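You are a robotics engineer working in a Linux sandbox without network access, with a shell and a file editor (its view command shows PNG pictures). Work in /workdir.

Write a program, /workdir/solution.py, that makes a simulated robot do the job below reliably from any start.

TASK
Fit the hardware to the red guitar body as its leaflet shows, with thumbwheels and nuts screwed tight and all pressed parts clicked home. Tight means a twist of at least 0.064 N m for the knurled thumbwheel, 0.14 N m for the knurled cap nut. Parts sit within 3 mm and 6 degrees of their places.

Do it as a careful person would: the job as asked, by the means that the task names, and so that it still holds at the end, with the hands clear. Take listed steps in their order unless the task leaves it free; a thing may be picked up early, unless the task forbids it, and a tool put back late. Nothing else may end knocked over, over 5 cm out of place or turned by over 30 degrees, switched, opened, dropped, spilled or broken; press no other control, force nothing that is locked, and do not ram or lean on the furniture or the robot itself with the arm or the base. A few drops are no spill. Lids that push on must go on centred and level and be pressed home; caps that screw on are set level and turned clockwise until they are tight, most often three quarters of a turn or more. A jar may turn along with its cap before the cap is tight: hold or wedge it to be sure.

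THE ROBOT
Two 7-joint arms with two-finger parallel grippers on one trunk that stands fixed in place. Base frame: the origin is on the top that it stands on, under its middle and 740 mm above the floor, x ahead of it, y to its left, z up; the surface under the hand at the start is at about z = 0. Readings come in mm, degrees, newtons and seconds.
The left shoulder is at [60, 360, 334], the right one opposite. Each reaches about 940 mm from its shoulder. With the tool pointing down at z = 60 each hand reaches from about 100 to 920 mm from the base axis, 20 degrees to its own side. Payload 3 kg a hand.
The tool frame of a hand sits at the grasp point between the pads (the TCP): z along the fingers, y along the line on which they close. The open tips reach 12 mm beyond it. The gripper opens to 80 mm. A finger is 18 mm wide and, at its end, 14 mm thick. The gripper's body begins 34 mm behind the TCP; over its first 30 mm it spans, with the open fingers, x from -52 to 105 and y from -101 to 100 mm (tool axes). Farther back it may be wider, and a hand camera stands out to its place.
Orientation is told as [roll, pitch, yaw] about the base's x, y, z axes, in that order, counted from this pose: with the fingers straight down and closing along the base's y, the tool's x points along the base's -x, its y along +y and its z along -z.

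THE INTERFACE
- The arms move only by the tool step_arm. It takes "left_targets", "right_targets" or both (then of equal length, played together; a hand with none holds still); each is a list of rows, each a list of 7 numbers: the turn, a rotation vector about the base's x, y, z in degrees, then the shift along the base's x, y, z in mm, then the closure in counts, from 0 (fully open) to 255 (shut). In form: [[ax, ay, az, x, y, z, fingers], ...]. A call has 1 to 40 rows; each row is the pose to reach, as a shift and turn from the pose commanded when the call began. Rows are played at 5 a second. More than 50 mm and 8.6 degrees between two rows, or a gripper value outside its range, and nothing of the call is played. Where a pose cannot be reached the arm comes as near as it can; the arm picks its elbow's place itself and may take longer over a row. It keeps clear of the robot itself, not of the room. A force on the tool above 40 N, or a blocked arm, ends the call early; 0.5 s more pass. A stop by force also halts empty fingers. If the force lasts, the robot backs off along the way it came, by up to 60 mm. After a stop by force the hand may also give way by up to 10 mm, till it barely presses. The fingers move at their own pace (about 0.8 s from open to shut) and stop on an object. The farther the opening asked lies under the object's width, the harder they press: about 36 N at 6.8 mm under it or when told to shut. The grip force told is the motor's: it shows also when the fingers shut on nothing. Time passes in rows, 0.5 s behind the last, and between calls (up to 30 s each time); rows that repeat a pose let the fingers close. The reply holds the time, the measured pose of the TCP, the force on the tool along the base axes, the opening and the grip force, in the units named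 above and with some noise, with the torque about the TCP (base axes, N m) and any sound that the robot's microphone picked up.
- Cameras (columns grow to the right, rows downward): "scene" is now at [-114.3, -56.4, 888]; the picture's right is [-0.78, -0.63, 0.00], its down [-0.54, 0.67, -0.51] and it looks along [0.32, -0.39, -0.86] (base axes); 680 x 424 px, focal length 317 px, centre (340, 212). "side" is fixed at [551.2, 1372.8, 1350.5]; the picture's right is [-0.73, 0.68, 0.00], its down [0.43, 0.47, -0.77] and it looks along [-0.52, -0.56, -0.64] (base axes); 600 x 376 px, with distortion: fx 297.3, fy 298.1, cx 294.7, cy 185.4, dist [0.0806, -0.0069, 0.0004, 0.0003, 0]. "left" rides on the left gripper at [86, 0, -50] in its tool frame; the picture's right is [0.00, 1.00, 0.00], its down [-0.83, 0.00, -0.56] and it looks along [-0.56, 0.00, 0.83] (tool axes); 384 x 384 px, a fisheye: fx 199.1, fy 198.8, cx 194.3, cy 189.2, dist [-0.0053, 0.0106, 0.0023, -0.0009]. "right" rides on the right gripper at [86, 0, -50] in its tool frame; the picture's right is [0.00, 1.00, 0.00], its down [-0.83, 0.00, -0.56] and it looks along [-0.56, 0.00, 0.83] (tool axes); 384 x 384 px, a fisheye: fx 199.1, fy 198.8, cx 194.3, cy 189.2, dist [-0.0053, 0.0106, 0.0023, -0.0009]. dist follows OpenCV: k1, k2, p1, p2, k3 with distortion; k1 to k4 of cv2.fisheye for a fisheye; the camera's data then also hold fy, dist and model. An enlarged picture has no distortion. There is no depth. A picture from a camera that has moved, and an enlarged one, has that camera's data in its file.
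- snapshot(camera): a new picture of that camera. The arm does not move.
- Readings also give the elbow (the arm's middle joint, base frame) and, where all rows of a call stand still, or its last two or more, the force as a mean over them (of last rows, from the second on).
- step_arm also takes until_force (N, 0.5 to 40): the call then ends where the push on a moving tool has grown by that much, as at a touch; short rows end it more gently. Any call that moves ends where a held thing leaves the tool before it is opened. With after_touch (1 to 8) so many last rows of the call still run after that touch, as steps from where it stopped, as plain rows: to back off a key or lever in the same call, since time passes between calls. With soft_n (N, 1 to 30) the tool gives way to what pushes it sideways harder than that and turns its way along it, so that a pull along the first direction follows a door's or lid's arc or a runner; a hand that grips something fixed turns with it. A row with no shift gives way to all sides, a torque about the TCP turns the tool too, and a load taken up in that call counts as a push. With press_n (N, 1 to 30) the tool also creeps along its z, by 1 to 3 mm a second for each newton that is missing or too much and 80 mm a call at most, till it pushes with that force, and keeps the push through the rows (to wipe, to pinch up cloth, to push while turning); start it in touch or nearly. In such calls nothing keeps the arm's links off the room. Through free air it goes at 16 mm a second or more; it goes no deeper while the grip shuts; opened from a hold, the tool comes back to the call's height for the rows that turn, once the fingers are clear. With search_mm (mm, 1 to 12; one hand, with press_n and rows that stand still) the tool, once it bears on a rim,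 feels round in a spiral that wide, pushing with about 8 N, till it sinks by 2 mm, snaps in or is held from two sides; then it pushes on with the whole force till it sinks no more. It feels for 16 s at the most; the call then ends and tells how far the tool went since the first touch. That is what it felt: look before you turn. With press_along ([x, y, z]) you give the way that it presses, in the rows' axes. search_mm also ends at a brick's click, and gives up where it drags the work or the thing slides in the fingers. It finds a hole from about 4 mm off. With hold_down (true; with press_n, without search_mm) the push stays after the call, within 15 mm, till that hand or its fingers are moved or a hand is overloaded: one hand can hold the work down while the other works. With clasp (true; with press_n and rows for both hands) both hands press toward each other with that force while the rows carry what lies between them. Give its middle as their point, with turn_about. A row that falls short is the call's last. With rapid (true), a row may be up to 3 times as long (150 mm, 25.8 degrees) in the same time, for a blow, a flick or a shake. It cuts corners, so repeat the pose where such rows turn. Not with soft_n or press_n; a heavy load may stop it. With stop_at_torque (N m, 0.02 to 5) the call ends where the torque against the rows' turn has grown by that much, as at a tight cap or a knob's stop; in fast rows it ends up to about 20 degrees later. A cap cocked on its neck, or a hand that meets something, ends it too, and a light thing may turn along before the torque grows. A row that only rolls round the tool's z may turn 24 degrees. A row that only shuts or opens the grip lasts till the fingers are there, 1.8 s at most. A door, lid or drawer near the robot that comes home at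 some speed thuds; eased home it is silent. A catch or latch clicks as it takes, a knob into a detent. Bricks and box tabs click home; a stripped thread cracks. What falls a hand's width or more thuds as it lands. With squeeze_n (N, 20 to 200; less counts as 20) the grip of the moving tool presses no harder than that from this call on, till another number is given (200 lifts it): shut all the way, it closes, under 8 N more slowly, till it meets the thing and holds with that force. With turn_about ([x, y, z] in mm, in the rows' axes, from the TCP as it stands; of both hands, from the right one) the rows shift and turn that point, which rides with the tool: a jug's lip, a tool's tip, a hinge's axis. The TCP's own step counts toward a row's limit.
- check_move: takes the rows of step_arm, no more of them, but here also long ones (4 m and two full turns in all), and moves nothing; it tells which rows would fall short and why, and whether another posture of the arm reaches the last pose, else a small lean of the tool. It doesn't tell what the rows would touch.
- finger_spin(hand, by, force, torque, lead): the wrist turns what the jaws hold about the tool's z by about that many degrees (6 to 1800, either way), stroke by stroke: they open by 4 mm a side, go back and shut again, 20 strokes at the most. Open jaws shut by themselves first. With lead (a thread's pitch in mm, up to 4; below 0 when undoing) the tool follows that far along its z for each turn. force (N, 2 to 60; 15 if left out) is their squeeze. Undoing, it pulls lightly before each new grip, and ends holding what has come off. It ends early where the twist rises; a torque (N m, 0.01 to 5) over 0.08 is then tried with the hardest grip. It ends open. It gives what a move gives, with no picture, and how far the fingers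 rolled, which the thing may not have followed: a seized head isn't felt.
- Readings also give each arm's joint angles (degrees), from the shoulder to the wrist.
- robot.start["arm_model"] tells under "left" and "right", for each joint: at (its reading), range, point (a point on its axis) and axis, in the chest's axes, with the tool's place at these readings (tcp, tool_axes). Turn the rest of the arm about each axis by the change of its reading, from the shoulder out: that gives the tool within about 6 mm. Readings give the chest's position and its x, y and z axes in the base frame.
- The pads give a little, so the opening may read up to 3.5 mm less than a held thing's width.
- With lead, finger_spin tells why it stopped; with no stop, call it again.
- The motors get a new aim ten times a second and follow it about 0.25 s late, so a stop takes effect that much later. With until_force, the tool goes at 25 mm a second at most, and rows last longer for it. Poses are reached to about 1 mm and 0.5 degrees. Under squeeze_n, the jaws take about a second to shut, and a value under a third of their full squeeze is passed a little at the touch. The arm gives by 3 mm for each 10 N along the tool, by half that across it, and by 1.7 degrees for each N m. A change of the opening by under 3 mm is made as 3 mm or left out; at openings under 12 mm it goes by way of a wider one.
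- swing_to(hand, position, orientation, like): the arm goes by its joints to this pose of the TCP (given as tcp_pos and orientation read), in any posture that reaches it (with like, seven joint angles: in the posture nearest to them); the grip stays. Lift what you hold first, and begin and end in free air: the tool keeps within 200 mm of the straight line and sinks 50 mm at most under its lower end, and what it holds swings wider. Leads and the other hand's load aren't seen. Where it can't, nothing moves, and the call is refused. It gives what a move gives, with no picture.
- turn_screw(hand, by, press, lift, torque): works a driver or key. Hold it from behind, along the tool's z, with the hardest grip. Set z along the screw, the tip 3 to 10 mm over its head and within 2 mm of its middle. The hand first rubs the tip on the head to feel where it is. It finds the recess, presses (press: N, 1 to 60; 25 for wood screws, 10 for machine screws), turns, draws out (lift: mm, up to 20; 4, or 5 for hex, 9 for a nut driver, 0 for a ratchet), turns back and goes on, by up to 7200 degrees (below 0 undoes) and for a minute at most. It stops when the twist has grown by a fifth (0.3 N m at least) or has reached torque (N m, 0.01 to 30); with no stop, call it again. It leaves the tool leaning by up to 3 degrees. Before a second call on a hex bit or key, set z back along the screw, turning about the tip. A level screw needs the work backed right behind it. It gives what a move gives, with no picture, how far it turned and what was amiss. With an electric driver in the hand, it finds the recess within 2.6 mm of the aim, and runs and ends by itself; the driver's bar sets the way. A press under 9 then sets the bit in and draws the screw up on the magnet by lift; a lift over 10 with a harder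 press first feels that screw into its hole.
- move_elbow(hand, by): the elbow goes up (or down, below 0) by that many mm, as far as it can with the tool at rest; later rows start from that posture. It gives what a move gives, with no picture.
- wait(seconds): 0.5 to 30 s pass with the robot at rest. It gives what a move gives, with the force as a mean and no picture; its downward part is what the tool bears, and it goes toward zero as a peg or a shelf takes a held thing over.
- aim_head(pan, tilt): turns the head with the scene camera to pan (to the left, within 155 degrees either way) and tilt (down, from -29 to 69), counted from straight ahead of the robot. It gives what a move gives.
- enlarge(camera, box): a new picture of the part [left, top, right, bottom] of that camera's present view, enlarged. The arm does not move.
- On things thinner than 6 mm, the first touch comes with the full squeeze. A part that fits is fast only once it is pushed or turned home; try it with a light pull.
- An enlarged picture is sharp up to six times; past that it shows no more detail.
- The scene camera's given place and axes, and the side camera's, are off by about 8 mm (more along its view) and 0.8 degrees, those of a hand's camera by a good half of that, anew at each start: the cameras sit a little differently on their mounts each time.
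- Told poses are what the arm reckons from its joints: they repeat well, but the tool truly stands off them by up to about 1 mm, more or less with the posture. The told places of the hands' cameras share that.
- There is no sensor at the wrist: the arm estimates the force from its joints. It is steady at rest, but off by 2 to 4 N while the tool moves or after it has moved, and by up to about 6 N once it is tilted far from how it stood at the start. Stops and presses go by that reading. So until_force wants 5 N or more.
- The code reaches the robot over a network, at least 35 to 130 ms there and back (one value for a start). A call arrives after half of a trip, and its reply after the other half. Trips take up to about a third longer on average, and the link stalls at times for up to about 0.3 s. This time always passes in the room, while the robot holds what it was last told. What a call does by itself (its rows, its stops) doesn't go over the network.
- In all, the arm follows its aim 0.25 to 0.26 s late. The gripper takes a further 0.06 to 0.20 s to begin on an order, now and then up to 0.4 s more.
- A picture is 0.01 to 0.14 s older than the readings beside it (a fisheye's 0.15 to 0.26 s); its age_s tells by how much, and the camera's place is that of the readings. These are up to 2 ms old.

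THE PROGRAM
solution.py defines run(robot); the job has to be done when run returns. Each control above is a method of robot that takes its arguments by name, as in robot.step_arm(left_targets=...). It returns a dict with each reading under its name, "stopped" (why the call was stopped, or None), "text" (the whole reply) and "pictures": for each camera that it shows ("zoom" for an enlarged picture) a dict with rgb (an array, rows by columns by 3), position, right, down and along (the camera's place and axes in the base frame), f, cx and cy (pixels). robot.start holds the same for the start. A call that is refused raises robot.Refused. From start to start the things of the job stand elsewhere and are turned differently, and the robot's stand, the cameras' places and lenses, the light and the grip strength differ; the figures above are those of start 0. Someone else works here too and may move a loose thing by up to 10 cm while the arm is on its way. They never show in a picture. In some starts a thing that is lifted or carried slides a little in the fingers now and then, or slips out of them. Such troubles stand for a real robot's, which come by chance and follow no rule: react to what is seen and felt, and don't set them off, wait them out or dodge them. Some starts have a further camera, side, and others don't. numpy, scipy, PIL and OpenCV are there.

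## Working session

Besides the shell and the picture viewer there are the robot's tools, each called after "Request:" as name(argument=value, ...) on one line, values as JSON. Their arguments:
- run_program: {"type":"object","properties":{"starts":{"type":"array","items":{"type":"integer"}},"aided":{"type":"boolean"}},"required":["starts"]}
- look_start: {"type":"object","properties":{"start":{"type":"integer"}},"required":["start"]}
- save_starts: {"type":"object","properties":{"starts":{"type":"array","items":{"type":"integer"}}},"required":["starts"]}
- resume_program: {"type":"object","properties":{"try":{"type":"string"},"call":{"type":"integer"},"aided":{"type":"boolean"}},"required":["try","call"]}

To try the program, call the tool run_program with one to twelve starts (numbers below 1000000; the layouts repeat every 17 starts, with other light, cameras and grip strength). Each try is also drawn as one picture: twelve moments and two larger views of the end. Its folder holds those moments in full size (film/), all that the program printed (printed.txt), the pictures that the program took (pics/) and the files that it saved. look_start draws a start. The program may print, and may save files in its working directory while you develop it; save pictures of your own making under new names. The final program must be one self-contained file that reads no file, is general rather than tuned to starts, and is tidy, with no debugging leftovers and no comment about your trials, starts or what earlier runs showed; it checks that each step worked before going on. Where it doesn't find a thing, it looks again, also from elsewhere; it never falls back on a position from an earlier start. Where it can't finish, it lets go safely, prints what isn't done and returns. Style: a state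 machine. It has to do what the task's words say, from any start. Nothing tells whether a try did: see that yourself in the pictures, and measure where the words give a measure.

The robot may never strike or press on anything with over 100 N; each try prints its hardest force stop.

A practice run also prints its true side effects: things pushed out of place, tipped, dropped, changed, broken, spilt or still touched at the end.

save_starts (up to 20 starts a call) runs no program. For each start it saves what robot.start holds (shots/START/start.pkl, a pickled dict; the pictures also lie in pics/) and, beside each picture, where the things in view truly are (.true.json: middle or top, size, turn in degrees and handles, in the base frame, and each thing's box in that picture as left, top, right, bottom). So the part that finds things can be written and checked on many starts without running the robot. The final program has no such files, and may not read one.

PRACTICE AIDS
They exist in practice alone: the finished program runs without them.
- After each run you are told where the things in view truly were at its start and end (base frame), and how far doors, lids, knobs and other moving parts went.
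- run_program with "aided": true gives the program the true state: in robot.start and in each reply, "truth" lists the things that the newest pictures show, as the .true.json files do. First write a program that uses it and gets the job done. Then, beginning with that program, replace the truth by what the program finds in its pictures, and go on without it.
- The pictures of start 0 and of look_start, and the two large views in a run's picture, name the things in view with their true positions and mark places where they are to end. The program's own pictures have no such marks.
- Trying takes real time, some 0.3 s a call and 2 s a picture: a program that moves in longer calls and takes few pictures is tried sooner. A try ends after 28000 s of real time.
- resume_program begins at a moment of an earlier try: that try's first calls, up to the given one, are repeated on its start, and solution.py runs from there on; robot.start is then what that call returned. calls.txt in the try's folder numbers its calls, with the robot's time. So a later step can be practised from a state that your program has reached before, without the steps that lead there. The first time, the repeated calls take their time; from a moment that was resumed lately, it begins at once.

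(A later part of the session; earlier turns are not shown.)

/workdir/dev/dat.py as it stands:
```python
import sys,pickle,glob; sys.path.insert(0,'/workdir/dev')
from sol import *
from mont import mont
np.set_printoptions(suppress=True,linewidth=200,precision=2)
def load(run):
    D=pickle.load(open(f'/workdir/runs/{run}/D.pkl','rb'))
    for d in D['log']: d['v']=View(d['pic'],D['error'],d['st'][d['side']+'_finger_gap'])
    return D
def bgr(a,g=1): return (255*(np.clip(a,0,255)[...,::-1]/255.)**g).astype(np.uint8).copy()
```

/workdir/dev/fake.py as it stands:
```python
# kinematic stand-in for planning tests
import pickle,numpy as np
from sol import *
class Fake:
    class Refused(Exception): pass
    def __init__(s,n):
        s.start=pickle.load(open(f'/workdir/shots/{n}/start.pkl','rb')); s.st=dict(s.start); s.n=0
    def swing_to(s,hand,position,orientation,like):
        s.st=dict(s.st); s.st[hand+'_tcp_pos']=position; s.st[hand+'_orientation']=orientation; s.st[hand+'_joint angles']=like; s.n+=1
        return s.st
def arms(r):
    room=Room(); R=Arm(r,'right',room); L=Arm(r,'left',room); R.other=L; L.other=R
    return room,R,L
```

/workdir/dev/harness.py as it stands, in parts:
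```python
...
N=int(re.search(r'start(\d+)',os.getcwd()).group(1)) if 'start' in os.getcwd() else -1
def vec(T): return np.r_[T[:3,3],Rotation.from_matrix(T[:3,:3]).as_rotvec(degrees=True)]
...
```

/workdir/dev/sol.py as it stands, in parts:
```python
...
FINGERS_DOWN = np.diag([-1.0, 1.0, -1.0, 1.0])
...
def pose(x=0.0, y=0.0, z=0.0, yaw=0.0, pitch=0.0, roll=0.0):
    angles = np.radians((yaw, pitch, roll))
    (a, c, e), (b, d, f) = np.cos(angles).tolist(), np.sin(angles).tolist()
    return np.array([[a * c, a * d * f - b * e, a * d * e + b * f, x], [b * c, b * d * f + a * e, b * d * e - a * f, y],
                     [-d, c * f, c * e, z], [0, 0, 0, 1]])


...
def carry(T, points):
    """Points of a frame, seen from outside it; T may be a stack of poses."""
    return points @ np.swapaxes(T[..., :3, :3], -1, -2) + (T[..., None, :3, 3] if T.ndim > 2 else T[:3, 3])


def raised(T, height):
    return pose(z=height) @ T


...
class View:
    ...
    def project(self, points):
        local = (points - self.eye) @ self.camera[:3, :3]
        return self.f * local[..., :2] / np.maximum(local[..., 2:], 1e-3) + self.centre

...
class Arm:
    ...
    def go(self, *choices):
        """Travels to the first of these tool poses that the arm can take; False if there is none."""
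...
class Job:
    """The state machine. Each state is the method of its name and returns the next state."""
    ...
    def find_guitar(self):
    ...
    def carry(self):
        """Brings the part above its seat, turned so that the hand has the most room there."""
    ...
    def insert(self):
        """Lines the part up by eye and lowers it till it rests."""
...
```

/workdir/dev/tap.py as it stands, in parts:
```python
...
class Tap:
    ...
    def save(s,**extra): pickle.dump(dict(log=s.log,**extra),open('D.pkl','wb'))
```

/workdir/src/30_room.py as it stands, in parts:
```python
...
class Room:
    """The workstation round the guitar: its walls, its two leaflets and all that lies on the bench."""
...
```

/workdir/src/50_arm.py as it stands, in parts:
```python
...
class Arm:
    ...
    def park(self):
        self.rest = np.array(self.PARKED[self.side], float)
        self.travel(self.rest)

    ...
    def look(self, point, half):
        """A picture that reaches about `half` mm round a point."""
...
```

View /workdir/pics/m1.png

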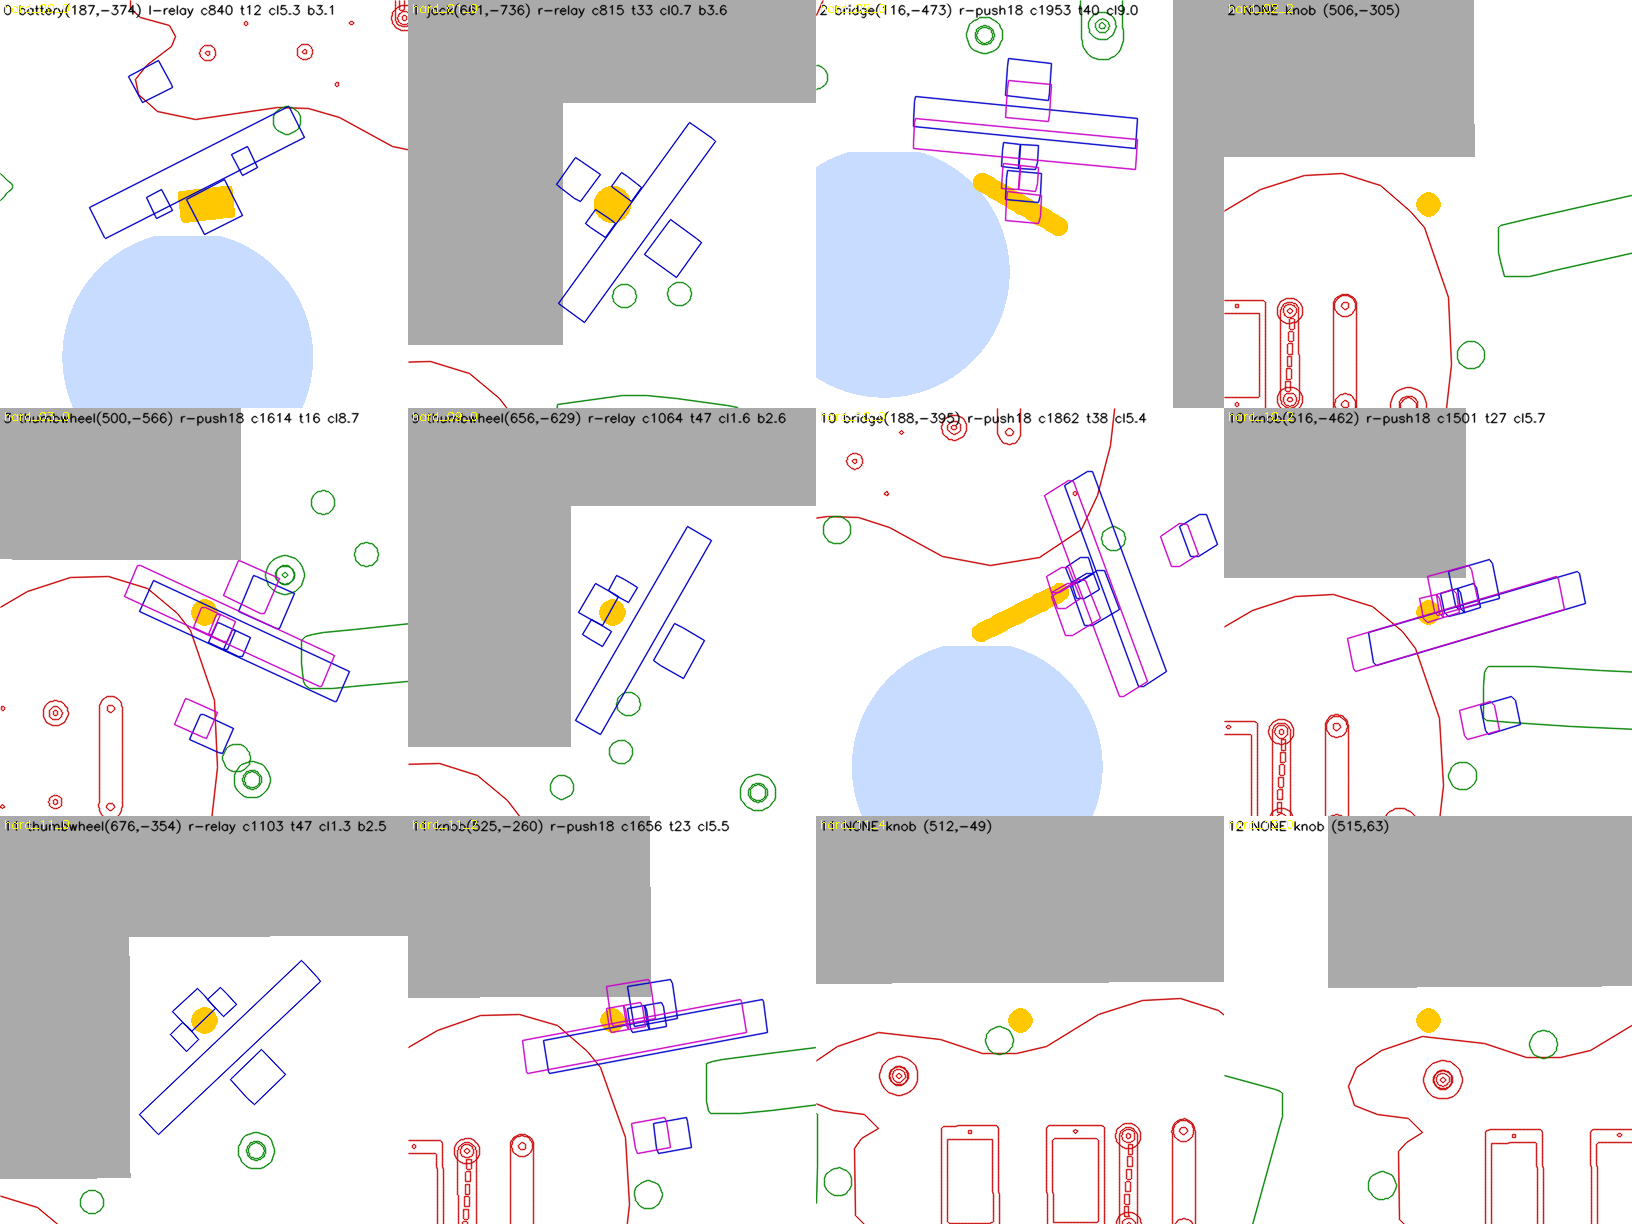

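View /workdir/pics/m2.png

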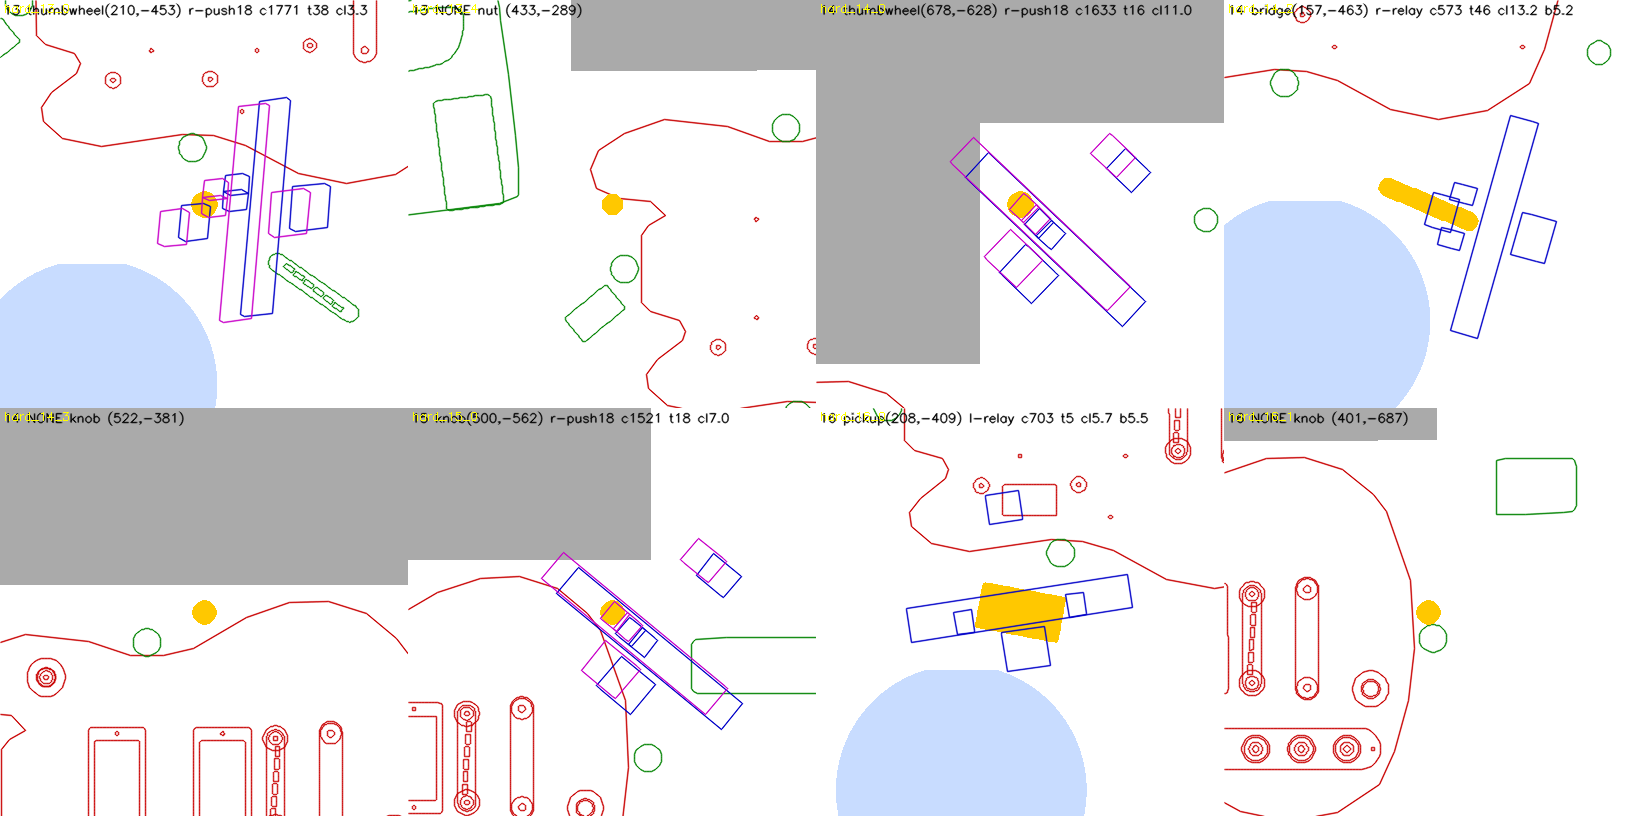

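```bash
cd /workdir
cat > solution.py <<'E'
import sys; sys.path.insert(0,'/workdir/dev')
from harness import *
def run(robot):
    tap=Tap(robot,True); job=Job(tap); R,L=job.arms
    R.rest=R.joints; L.park(); job.find_guitar(); G=job.room.guitar; print(vec(G)); tap.tag='L'
    for k,(p,yaw,pitch,at) in enumerate((((150,-290,60),-90,-25,(190,-189,20)),((60,-230,60),170,-10,(175,-189,0)),((60,130,70),180,-5,(165,130,0)),((130,340,80),90,-25,(190,233,20)))):
        if R.go(G@pose(*p,yaw=yaw,pitch=pitch)@FINGERS_DOWN,G@pose(*p,yaw=yaw)@FINGERS_DOWN,raised(G@pose(*p,yaw=yaw)@FINGERS_DOWN,40)):
            v=R.look(carry(G,np.array(at,float)),130); im=v.rgb.copy()
            f,y0,y1,z0,z1=Room.LEAFLETS[0]; P=np.array([(f,y0,z0),(f,y1,z0),(f,y1,0),(f,y0,0),(f,y0,z0),(f+100*.577,y0,z0+100),(f,y0,z0),(f,y1,z0),(f+100*.577,y1,z0+100)],float)-(0,0,50)
            for a,b in zip(P,P[1:]):
                for x in v.project(carry(G,np.linspace(a,b,60))):
                    if np.abs(x).max()<5000: cv2.circle(im,tuple(np.round(x).astype(int).tolist()),1,(0,255,255),-1)
            cv2.imwrite('leaf%d.png'%k,im[...,::-1])
    tap.save(G=G,error=R.error)
E
```

```text
(no output)
```

Request:
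run_program(starts=[14])

```text
start 14: the program ran to its end; ended at 66 s after 47 calls; force stops 0; side effects: none; picture: runs/029_start14/film.png
truly, at the start (base frame, mm): gold pickup middle [165.0, -236.0, 10.0], turned -48.0 degrees; black pickup middle [191.0, -56.0, 10.0], turned 169.0 degrees; preamp battery middle [254.0, -17.0, 9.0], turned 95.0 degrees; guitar bridge middle [158.0, -463.0, 8.0], turned -23.0 degrees; gold tailpiece middle [117.0, -577.0, 7.0], turned 156.0 degrees; cream pickup ring middle [407.0, -16.0, 18.0], turned -97.0 degrees; cream pickup ring middle [397.0, -100.0, 18.0], turned -97.0 degrees; white pickguard middle [497.0, -67.0, 16.0], turned -97.0 degrees; four-pot control panel middle [229.0, -766.0, 15.0], turned 163.0 degrees; black control knob middle [522.0, -382.0, 9.0], turned 37.0 degrees; black control knob middle [284.0, -605.0, 9.0], turned -29.0 degrees; black control knob middle [214.0, -679.0, 9.0], turned 126.0 degrees; toggle switch middle [438.0, -783.0, 19.0], turned -113.0 degrees; gold output jack middle [469.0, -644.0, 13.0], turned -167.0 degrees; knurled thumbwheel middle [212.0, -572.0, 4.0], turned -37.0 degrees; knurled cap nut middle [312.0, 15.0, 8.0], turned 38.0 degrees
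truly, at the end (base frame, mm): gold pickup middle [165.0, -236.0, 10.0], turned -48.0 degrees; black pickup middle [191.0, -56.0, 10.0], turned 169.0 degrees; preamp battery middle [254.0, -17.0, 9.0], turned 95.0 degrees; guitar bridge middle [158.0, -463.0, 8.0], turned -23.0 degrees; cream pickup ring middle [407.0, -16.0, 18.0], turned -97.0 degrees; cream pickup ring middle [397.0, -100.0, 18.0], turned -97.0 degrees; white pickguard middle [497.0, -67.0, 16.0], turned -97.0 degrees; four-pot control panel middle [229.0, -766.0, 15.0], turned 163.0 degrees; black control knob middle [522.0, -382.0, 9.0], turned 37.0 degrees; toggle switch middle [438.0, -783.0, 19.0], turned -113.0 degrees; gold output jack middle [469.0, -644.0, 13.0], turned -167.0 degrees; knurled cap nut middle [312.0, 15.0, 8.0], turned 38.0 degrees; knurled cap nut middle [309.0, -163.0, 8.0], turned -175.0 degrees; ribbed parts board middle [447.0, -63.0, 7.0], turned -97.0 degrees; long gold pole piece middle [343.0, 134.0, 17.0], turned -90.0 degrees; short silver pole piece middle [303.0, 134.0, 16.0], turned -90.0 degrees
[ 379.92 -396.7    50.      0.      0.      0.14]
```

```bash
cd /workdir && wc -l src/*.py && ls dev runs | head -100
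```

```text
   73 src/00_head.py
   97 src/10_kin.py
  150 src/20_shape.py
  179 src/25_parts.py
   94 src/30_room.py
  208 src/40_view.py
  131 src/45_search.py
  281 src/50_arm.py
  226 src/60_grasp.py
  422 src/70_job.py
 1861 total
dev:
__pycache__
build.py
common.py
dat.py
drawp.py
ef.py
exp.py
fake.py
g.npy
g50.npy
gfit.py
gfit2.py
gfit50.py
grid.py
harness.py
kin.py
lg.sh
mech1.py
mktruth.py
mont.py
ortho0.py
par.sh
pfit.py
pins.py
rooms
sl.sh
sol.py
sph.py
t1.py
t10.py
t11.py
t12.py
t13.py
t14.py
t15.py
t16.py
t2.py
t3.py
t4.py
t5.py
t6.py
t7.py
t8.py
t9.py
t_kin.py
tap.py
truth.pkl
truthparts.py
x.py

runs:
002_start1
003_start0
004_start2
005_start2
006_start2
007_start2
009_start2
010_start2
011_start2
012_start2
013_start0
013_start1
013_start2
013_start3
014_start10
014_start11
014_start12
014_start13
014_start14
014_start15
014_start4
014_start5
014_start6
014_start7
014_start8
014_start9
015_start3
016_start0
016_start14
016_start15
016_start24
016_start32
016_start7
017_start2
017_start5
017_start6
018_start13
018_start15
018_start3
018_start5
018_start7
018_start9
019_start0
019_start1
019_start13
020_start13
020_start3
020_start5
```

```bash
cd /workdir && cat src/00_head.py src/10_kin.py src/20_shape.py
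```

```text
"""Fits the hardware to the red guitar body in the order of its leaflet.

Lengths are in mm and angles in degrees. Poses are 4 x 4 matrices in the robot's base frame.
"""
import itertools
from collections import Counter
from dataclasses import dataclass, field, replace
from enum import Enum
from functools import cache, cached_property, partial

import cv2
import numpy as np
from scipy.optimize import least_squares
from scipy.spatial.transform import Rotation

UP = np.array([0.0, 0.0, 1.0])
FINGERS_DOWN = np.diag([-1.0, 1.0, -1.0, 1.0])


class Setback(Exception):
    """A step did not work; the state machine decides how to go on."""


def pose(x=0.0, y=0.0, z=0.0, yaw=0.0, pitch=0.0, roll=0.0):
    angles = np.radians((yaw, pitch, roll))
    (a, c, e), (b, d, f) = np.cos(angles).tolist(), np.sin(angles).tolist()
    return np.array([[a * c, a * d * f - b * e, a * d * e + b * f, x], [b * c, b * d * f + a * e, b * d * e - a * f, y],
                     [-d, c * f, c * e, z], [0, 0, 0, 1]])


def twist(v):
    """The pose given by a shift and a rotation vector."""
    T = np.eye(4)
    T[:3, :3] = cv2.Rodrigues(np.radians(np.asarray(v[3:], float)))[0]
    T[:3, 3] = v[:3]
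    return T


def inverse(T):
    return np.linalg.inv(T)


def carry(T, points):
    """Points of a frame, seen from outside it; T may be a stack of poses."""
    return points @ np.swapaxes(T[..., :3, :3], -1, -2) + (T[..., None, :3, 3] if T.ndim > 2 else T[:3, 3])


def raised(T, height):
    return pose(z=height) @ T


def heading(T):
    return np.degrees(np.arctan2(T[1, 0], T[0, 0]))


def lean(T):
    return np.degrees(np.arccos(np.clip(T[2, 2], -1, 1)))


def turn_between(A, B):
    return Rotation.from_matrix(B[:3, :3] @ A[:3, :3].T).as_rotvec(degrees=True)


def apart(A, B):
    return np.linalg.norm(A[:2, 3] - B[:2, 3])


def unit(v):
    return v / np.maximum(np.linalg.norm(v, axis=-1, keepdims=True), 1e-9)


def dot(a, b):
    return (a * b).sum(-1)


# ---------------------------------------------------------------------------------- kinematics

class Kinematics:
    """One arm as a chain of links; joint angles are given as the robot reads them."""

    LINKS = ((0, 0, 0), (0, 0, -90), (0, 316, 90), (82.5, 0, 90), (-82.5, 384, -90), (0, 0, 90), (88, 0, 90))
    TOOL = pose(z=207, yaw=135)
    SIGNS = {"right": (1, 1, 1, -1, 1, -1, 1), "left": (-1, 1, -1, -1, -1, -1, -1)}
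    OFFSET = np.array((0, 0, 0, 0, 0, 180, 45))
    # Balls that cover the arm: link, centre in that link's frame, radius.
    BALLS = np.array([
        (0, 0, 0, -284, 85), (0, -70, 0, -284, 85), (0, 0, 0, -214, 70), (1, 0, 0, -164, 60), (1, 0, -20, -104, 60),
        (1, 0, -55, -44, 60), (1, 0, -72, 0, 62), (2, 0, 0, 72, 62), (2, 0, 0, 0, 60), (2, 0, -51, 50, 60),
        (2, 0, -106, 20, 60), (2, 0, -166, 0, 60), (3, 0, 0, -90, 60), (3, 40, 25, -45, 60), (3, 82, 55, 0, 62),
        (4, 0, 0, 55, 62), (4, 0, 0, 0, 60), (4, -42, 45, 25, 60), (4, -82, 90, 0, 60), (5, 0, 0, -234, 58),
        (5, 0, 30, -184, 50), (5, 0, 75, -134, 35), (5, 0, 85, -79, 38), (5, 0, 80, 0, 55), (5, 0, 35, 0, 52),
        (6, 0, 0, 5, 52), (6, 44, 14, 0, 52), (6, 88, 39, 0, 50), (6, 88, -11, 0, 50), (7, 0, 0, 76, 46)], float)

    def __init__(self, start, side):
        model = start["arm_model"][side]
        chest = np.eye(4)
        chest[:3, :3], chest[:3, 3] = np.transpose(start["chest axes"]), start["chest position"]
        self.shoulder = chest @ pose(*model["point"][0])
        self.low, self.high = np.transpose(model["range"])
        self.sign = np.array(self.SIGNS[side])
        self.links = [pose(roll=roll) @ pose(x=a, z=d) for a, d, roll in self.LINKS]

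    def frames(self, q):
        """The frames of the foot, the seven links and the tool for each row of joint angles."""
        angle = np.radians(np.atleast_2d(q) * self.sign + self.OFFSET)
        turns = np.tile(np.eye(4), (*angle.shape, 1, 1))
        turns[..., 0, 0] = turns[..., 1, 1] = np.cos(angle)
        turns[..., 1, 0], turns[..., 0, 1] = np.sin(angle), -np.sin(angle)
        chain = [np.tile(self.shoulder, (len(angle), 1, 1))]
        for joint, link in enumerate(self.links):
            chain.append(chain[-1] @ link @ turns[:, joint])
        return np.stack(chain + [chain[-1] @ self.TOOL], 1)

    def balls(self, frames):
        T = frames[:, self.BALLS[:, 0].astype(int)]
        return np.einsum("nkij,kj->nki", T[..., :3, :3], self.BALLS[:, 1:4]) + T[..., :3, 3]

    def room_to_limits(self, q):
        return np.minimum(q - self.low, self.high - q).min(-1)

    def reach(self, tools):
        """Roughly how far each of a stack of tool poses lies within the arm's reach, both near and far."""
        to_shoulder = self.shoulder[:3, 3] - (tools @ inverse(self.TOOL))[:, :3, 3]
        square = dot(to_shoulder, to_shoulder)
        across = np.linalg.norm(np.cross(to_shoulder, tools[:, :3, 2]), axis=1)
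        return np.minimum(708 - np.sqrt(square + 88 ** 2 - 176 * across), np.sqrt(square + 88 ** 2 - 140 * across) - 205)

    def postures(self, T, step=2.0):
        """All postures that reach a tool pose, sampled along the last joint."""
        flange = inverse(self.shoulder) @ T @ inverse(self.TOOL)
        x7, y7, z7, origin = flange[:3].T
        last = np.arange(self.low[6], self.high[6], step)
        a7 = np.radians(np.tile(last, 4) * self.sign[6] + self.OFFSET[6])[:, None]
        wrist_way, shoulder_way = np.repeat([[1, 1, -1, -1], [1, -1, 1, -1]], len(last), 1)
        x6, z6 = np.cos(a7) * x7 - np.sin(a7) * y7, np.sin(a7) * x7 + np.cos(a7) * y7
        back = 88 * x6 - origin
        upper, fore = np.hypot(316, 82.5), np.hypot(384, 82.5)
        with np.errstate(invalid="ignore"):
            inner = np.arccos((upper ** 2 + fore ** 2 - dot(back, back)) / (2 * upper * fore))
            a4 = inner - np.pi - np.arctan(82.5 / 316) - np.arctan(82.5 / 384)
            c, s = np.cos(a4)[:, None], np.sin(a4)[:, None]
            across, along = 82.5 - 82.5 * c - 316 * s, 82.5 * s - 316 * c - 384
            u, v = dot(back, x6), -back @ z7
            a6 = np.arctan2(u, v) + wrist_way * np.arccos(along[:, 0] / np.hypot(u, v))
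            z5 = np.sin(a6)[:, None] * x6 - np.cos(a6)[:, None] * z7
            x5 = np.cos(a6)[:, None] * x6 + np.sin(a6)[:, None] * z7
            x4 = (back - along * z5) / across
            a5 = np.arctan2(-dot(x5, np.cross(x4, z5)), dot(x5, x4))
            x3, z3 = c * x4 - s * z5, s * x4 + c * z5
            a2 = shoulder_way * np.arccos(np.clip(z3[:, 2], -1, 1))
            a1 = np.arctan2(shoulder_way * z3[:, 1], shoulder_way * z3[:, 0])
            x2 = np.c_[np.cos(a1) * np.cos(a2), np.sin(a1) * np.cos(a2), -np.sin(a2)]
            a3 = np.arctan2(x3[:, 1] * np.cos(a1) - x3[:, 0] * np.sin(a1), dot(x3, x2))
            q = (np.degrees(np.c_[a1, a2, a3, a4, a5, a6, a7]) - self.OFFSET) * self.sign
            middle = (self.low + self.high) / 2
            q = (q - middle + 180) % 360 - 180 + middle
            return q[self.room_to_limits(q) > 2]

    def follow(self, q, T, rounds=6):
        """The postures that the arm comes to when it moves its tool to T by the least joint travel."""
        q = np.array(q, float)
        for _ in range(rounds):
            frames = self.frames(q)
            tool, axes = frames[:, -1], frames[:, 1:8, :3, 2] * self.sign[:, None]
            miss = np.c_[(T[:3, 3] - tool[:, :3, 3]) / 200,
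                         Rotation.from_matrix(T[:3, :3] @ np.swapaxes(tool[:, :3, :3], 1, 2)).as_rotvec()]
            J = np.concatenate([np.cross(axes, tool[:, None, :3, 3] - frames[:, 1:8, :3, 3]) / 200, axes], 2)
            step = (J @ np.linalg.solve(np.swapaxes(J, 1, 2) @ J + 1e-4 * np.eye(6), miss[..., None]))[..., 0]
            q += np.degrees(step * np.minimum(1, 0.2 / np.abs(step).max(1, keepdims=True).clip(1e-9)))
        return q, np.linalg.norm(miss, axis=1) * 200 < 1


# ---------------------------------------------------------------------------------- shapes

@dataclass
class Block:
    """An upright prism over a rectangle with rounded corners. With foot == top it is a flat outline."""
    x: float
    y: float
    length: float
    width: float
    corner: float
    foot: float
    top: float

    def outline(self, spacing=2.0):
        """Points round the block and their outward normals."""
        a, b, r = self.length / 2 - self.corner, self.width / 2 - self.corner, self.corner
        points, normals = [], []
        for quarter in range(4):
            turn = pose(yaw=90 * quarter)[:2, :2]
            count = max(0, int(2 * b / spacing))
            side = np.c_[np.full(count, a + r), (2 * (np.arange(count) + 0.5) / max(count, 1) - 1) * b]
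            steps = max(3, int(np.pi * r / 2 / spacing)) if r else 0
            angle = (np.arange(steps) + 0.5) * np.pi / 2 / max(steps, 1)
            arc = np.c_[np.cos(angle), np.sin(angle)]
            points.append(np.r_[side, arc * r + (a, b)] @ turn.T)
            normals.append(np.r_[np.tile((1, 0), (count, 1)), arc] @ turn.T)
            a, b = b, a
        return np.vstack(points) + (self.x, self.y), np.vstack(normals)

    def distance(self, points):
        """Distance from the outline, seen from above; below zero inside it."""
        dx = np.abs(points[..., 0] - self.x) - (self.length / 2 - self.corner)
        dy = np.abs(points[..., 1] - self.y) - (self.width / 2 - self.corner)
        return np.hypot(np.maximum(dx, 0), np.maximum(dy, 0)) + np.minimum(np.maximum(dx, dy), 0) - self.corner

    def tangent_points(self, eye):
        """Where the block's upright sides turn away from an eye."""
        rim, _ = self.outline(0.4)
        middle = np.array([self.x, self.y]) - eye[:2]
        if self.distance(eye) < 20:
            return []
        sideways = unit(rim - eye[:2]) @ (middle[::-1] * (-1, 1))
        return rim[[sideways.argmin(), sideways.argmax()]]

    def holds(self, points):
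        return (self.distance(points) < -0.2) & (points[..., 2] > self.foot) & (points[..., 2] < self.top - 0.2)


@dataclass
class Plate(Block):
    """A block with a free outline, given counterclockwise."""
    corners: tuple = ()

    def outline(self, spacing=2.0):
        points, normals = [], []
        for a, b in zip(self.corners, np.roll(self.corners, -1, 0)):
            count = max(1, round(np.linalg.norm(b - a) / spacing))
            points.append(a + (np.arange(count)[:, None] + 0.5) / count * (b - a))
            normals.append(np.tile(unit(b - a)[::-1] * (1, -1), (count, 1)))
        return np.vstack(points), np.vstack(normals)


def disc(x, y, diameter, foot, top=None):
    return Block(x, y, diameter, diameter, diameter / 2, foot, foot if top is None else top)


def patch(x, y, length, width, z):
    return Block(x, y, length, width, 0, z, z)


def at_height(points, z):
    return np.c_[points, np.full(len(points), float(z))]


def box_skin(low, high, spacing):
    """Points on the faces of a box."""
    axes = [np.linspace(a, b, int(np.ceil((b - a) / spacing)) + 1) for a, b in zip(low, high)]
    points = np.stack(np.meshgrid(*axes), -1).reshape(-1, 3)
    return points[((points == low) | (points == high)).any(1)]


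def hand_boxes(gap):
    """The gripper's body, its camera and, last, its fingers, as boxes in the tool frame."""
    boxes = [((-14, -93, -40), (14, 93, -34)), ((-20, -102, -160), (20, 102, -40)), ((-32, -45, -115), (32, 45, -75)),
             ((-52, -18, -90), (-20, 18, -45)), ((20, -14, -100), (105, 14, -58)), ((72, -14, -85), (95, 14, -48.7))]
    for half_width, inner, outer, back, front in ((9, 0, 14.5, -6, 12), (9, 8, 20, -14, -6), (10, 10, 27, -34, -14)):
        boxes.append(((-half_width, gap / 2 + inner, back), (half_width, gap / 2 + outer, front)))
        boxes.append(((-half_width, -gap / 2 - outer, back), (half_width, -gap / 2 - inner, front)))
    return np.array(boxes, float)


@cache
def hand_skin(gap):
    """Points on the fingers, and on those faces of the hand and the wrist that may meet something."""
    boxes = hand_boxes(gap)
    body = [box_skin(np.maximum(low, (-200, -200, high[2] - 25)), high, 13) for low, high in boxes[:-6]]
    wrist = [at_height(disc(0, 0, 100, 0).outline(15)[0], z) for z in (-110, -160, -210)]
    return np.vstack([box_skin(low, high, 5) for low, high in boxes[-6:]]), np.vstack(body + wrist)


@dataclass
class Shape:
    """A rigid thing: solid blocks, and marks (holes, dots) on them. Its origin lies under its middle."""
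    blocks: list
    marks: list = field(default_factory=list)

    def __post_init__(self):
        self.outlines = [(block, *block.outline(max(1.0, min(block.length, block.width, 30) / 12)))
                         for block in self.blocks + self.marks]

    def hides(self, points, eye):
        rays = points[:, None] + np.geomspace(0.6, 90, 30)[:, None] * unit(eye - points)[:, None]
        return np.any([block.holds(rays).any(1) for block in self.blocks] or [np.zeros(len(points))], 0)

    def edges(self, eye):
        """Points and tangents of the edges that an eye sees, all in the shape's own frame."""
        points, tangents = [], []
        for block, rim, normals in self.outlines:
            along = at_height(normals[:, ::-1] * (-1, 1), 0)
            points.append(at_height(rim, block.top))
            tangents.append(along)
            if block.top > block.foot:
                facing = dot(eye[:2] - rim, normals) > 0
                points.append(at_height(rim[facing], block.foot))
                tangents.append(along[facing])
                if block.corner > 3 and block.top - block.foot > 3:
                    for spot in block.tangent_points(eye):
                        points.append(np.array([(*spot, z) for z in np.arange(block.foot + 1, block.top - 0.9, 1.2)]))
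                        tangents.append(np.tile(UP, (len(points[-1]), 1)))
        points, tangents = np.vstack(points), np.vstack(tangents)
        hidden = self.hides(points, eye)
        return points[~hidden], tangents[~hidden]


@dataclass
class Assembly:
    """Shapes that stand on a common floor, and screens that may hide them, each with its pose."""
    members: list
    screens: list

    def edges(self, eye):
        found = [(T, *shape.edges(carry(inverse(T), eye))) for shape, T in self.members]
        points = np.vstack([carry(T, points) for T, points, _ in found])
        tangents = np.vstack([tangents @ T[:3, :3].T for T, _, tangents in found])
        shown = points[:, 2] > -0.1
        for shape, T in self.members + self.screens:
            shown[shown] = ~shape.hides(carry(inverse(T), points[shown]), carry(inverse(T), eye))
        return points[shown], tangents[shown]
```

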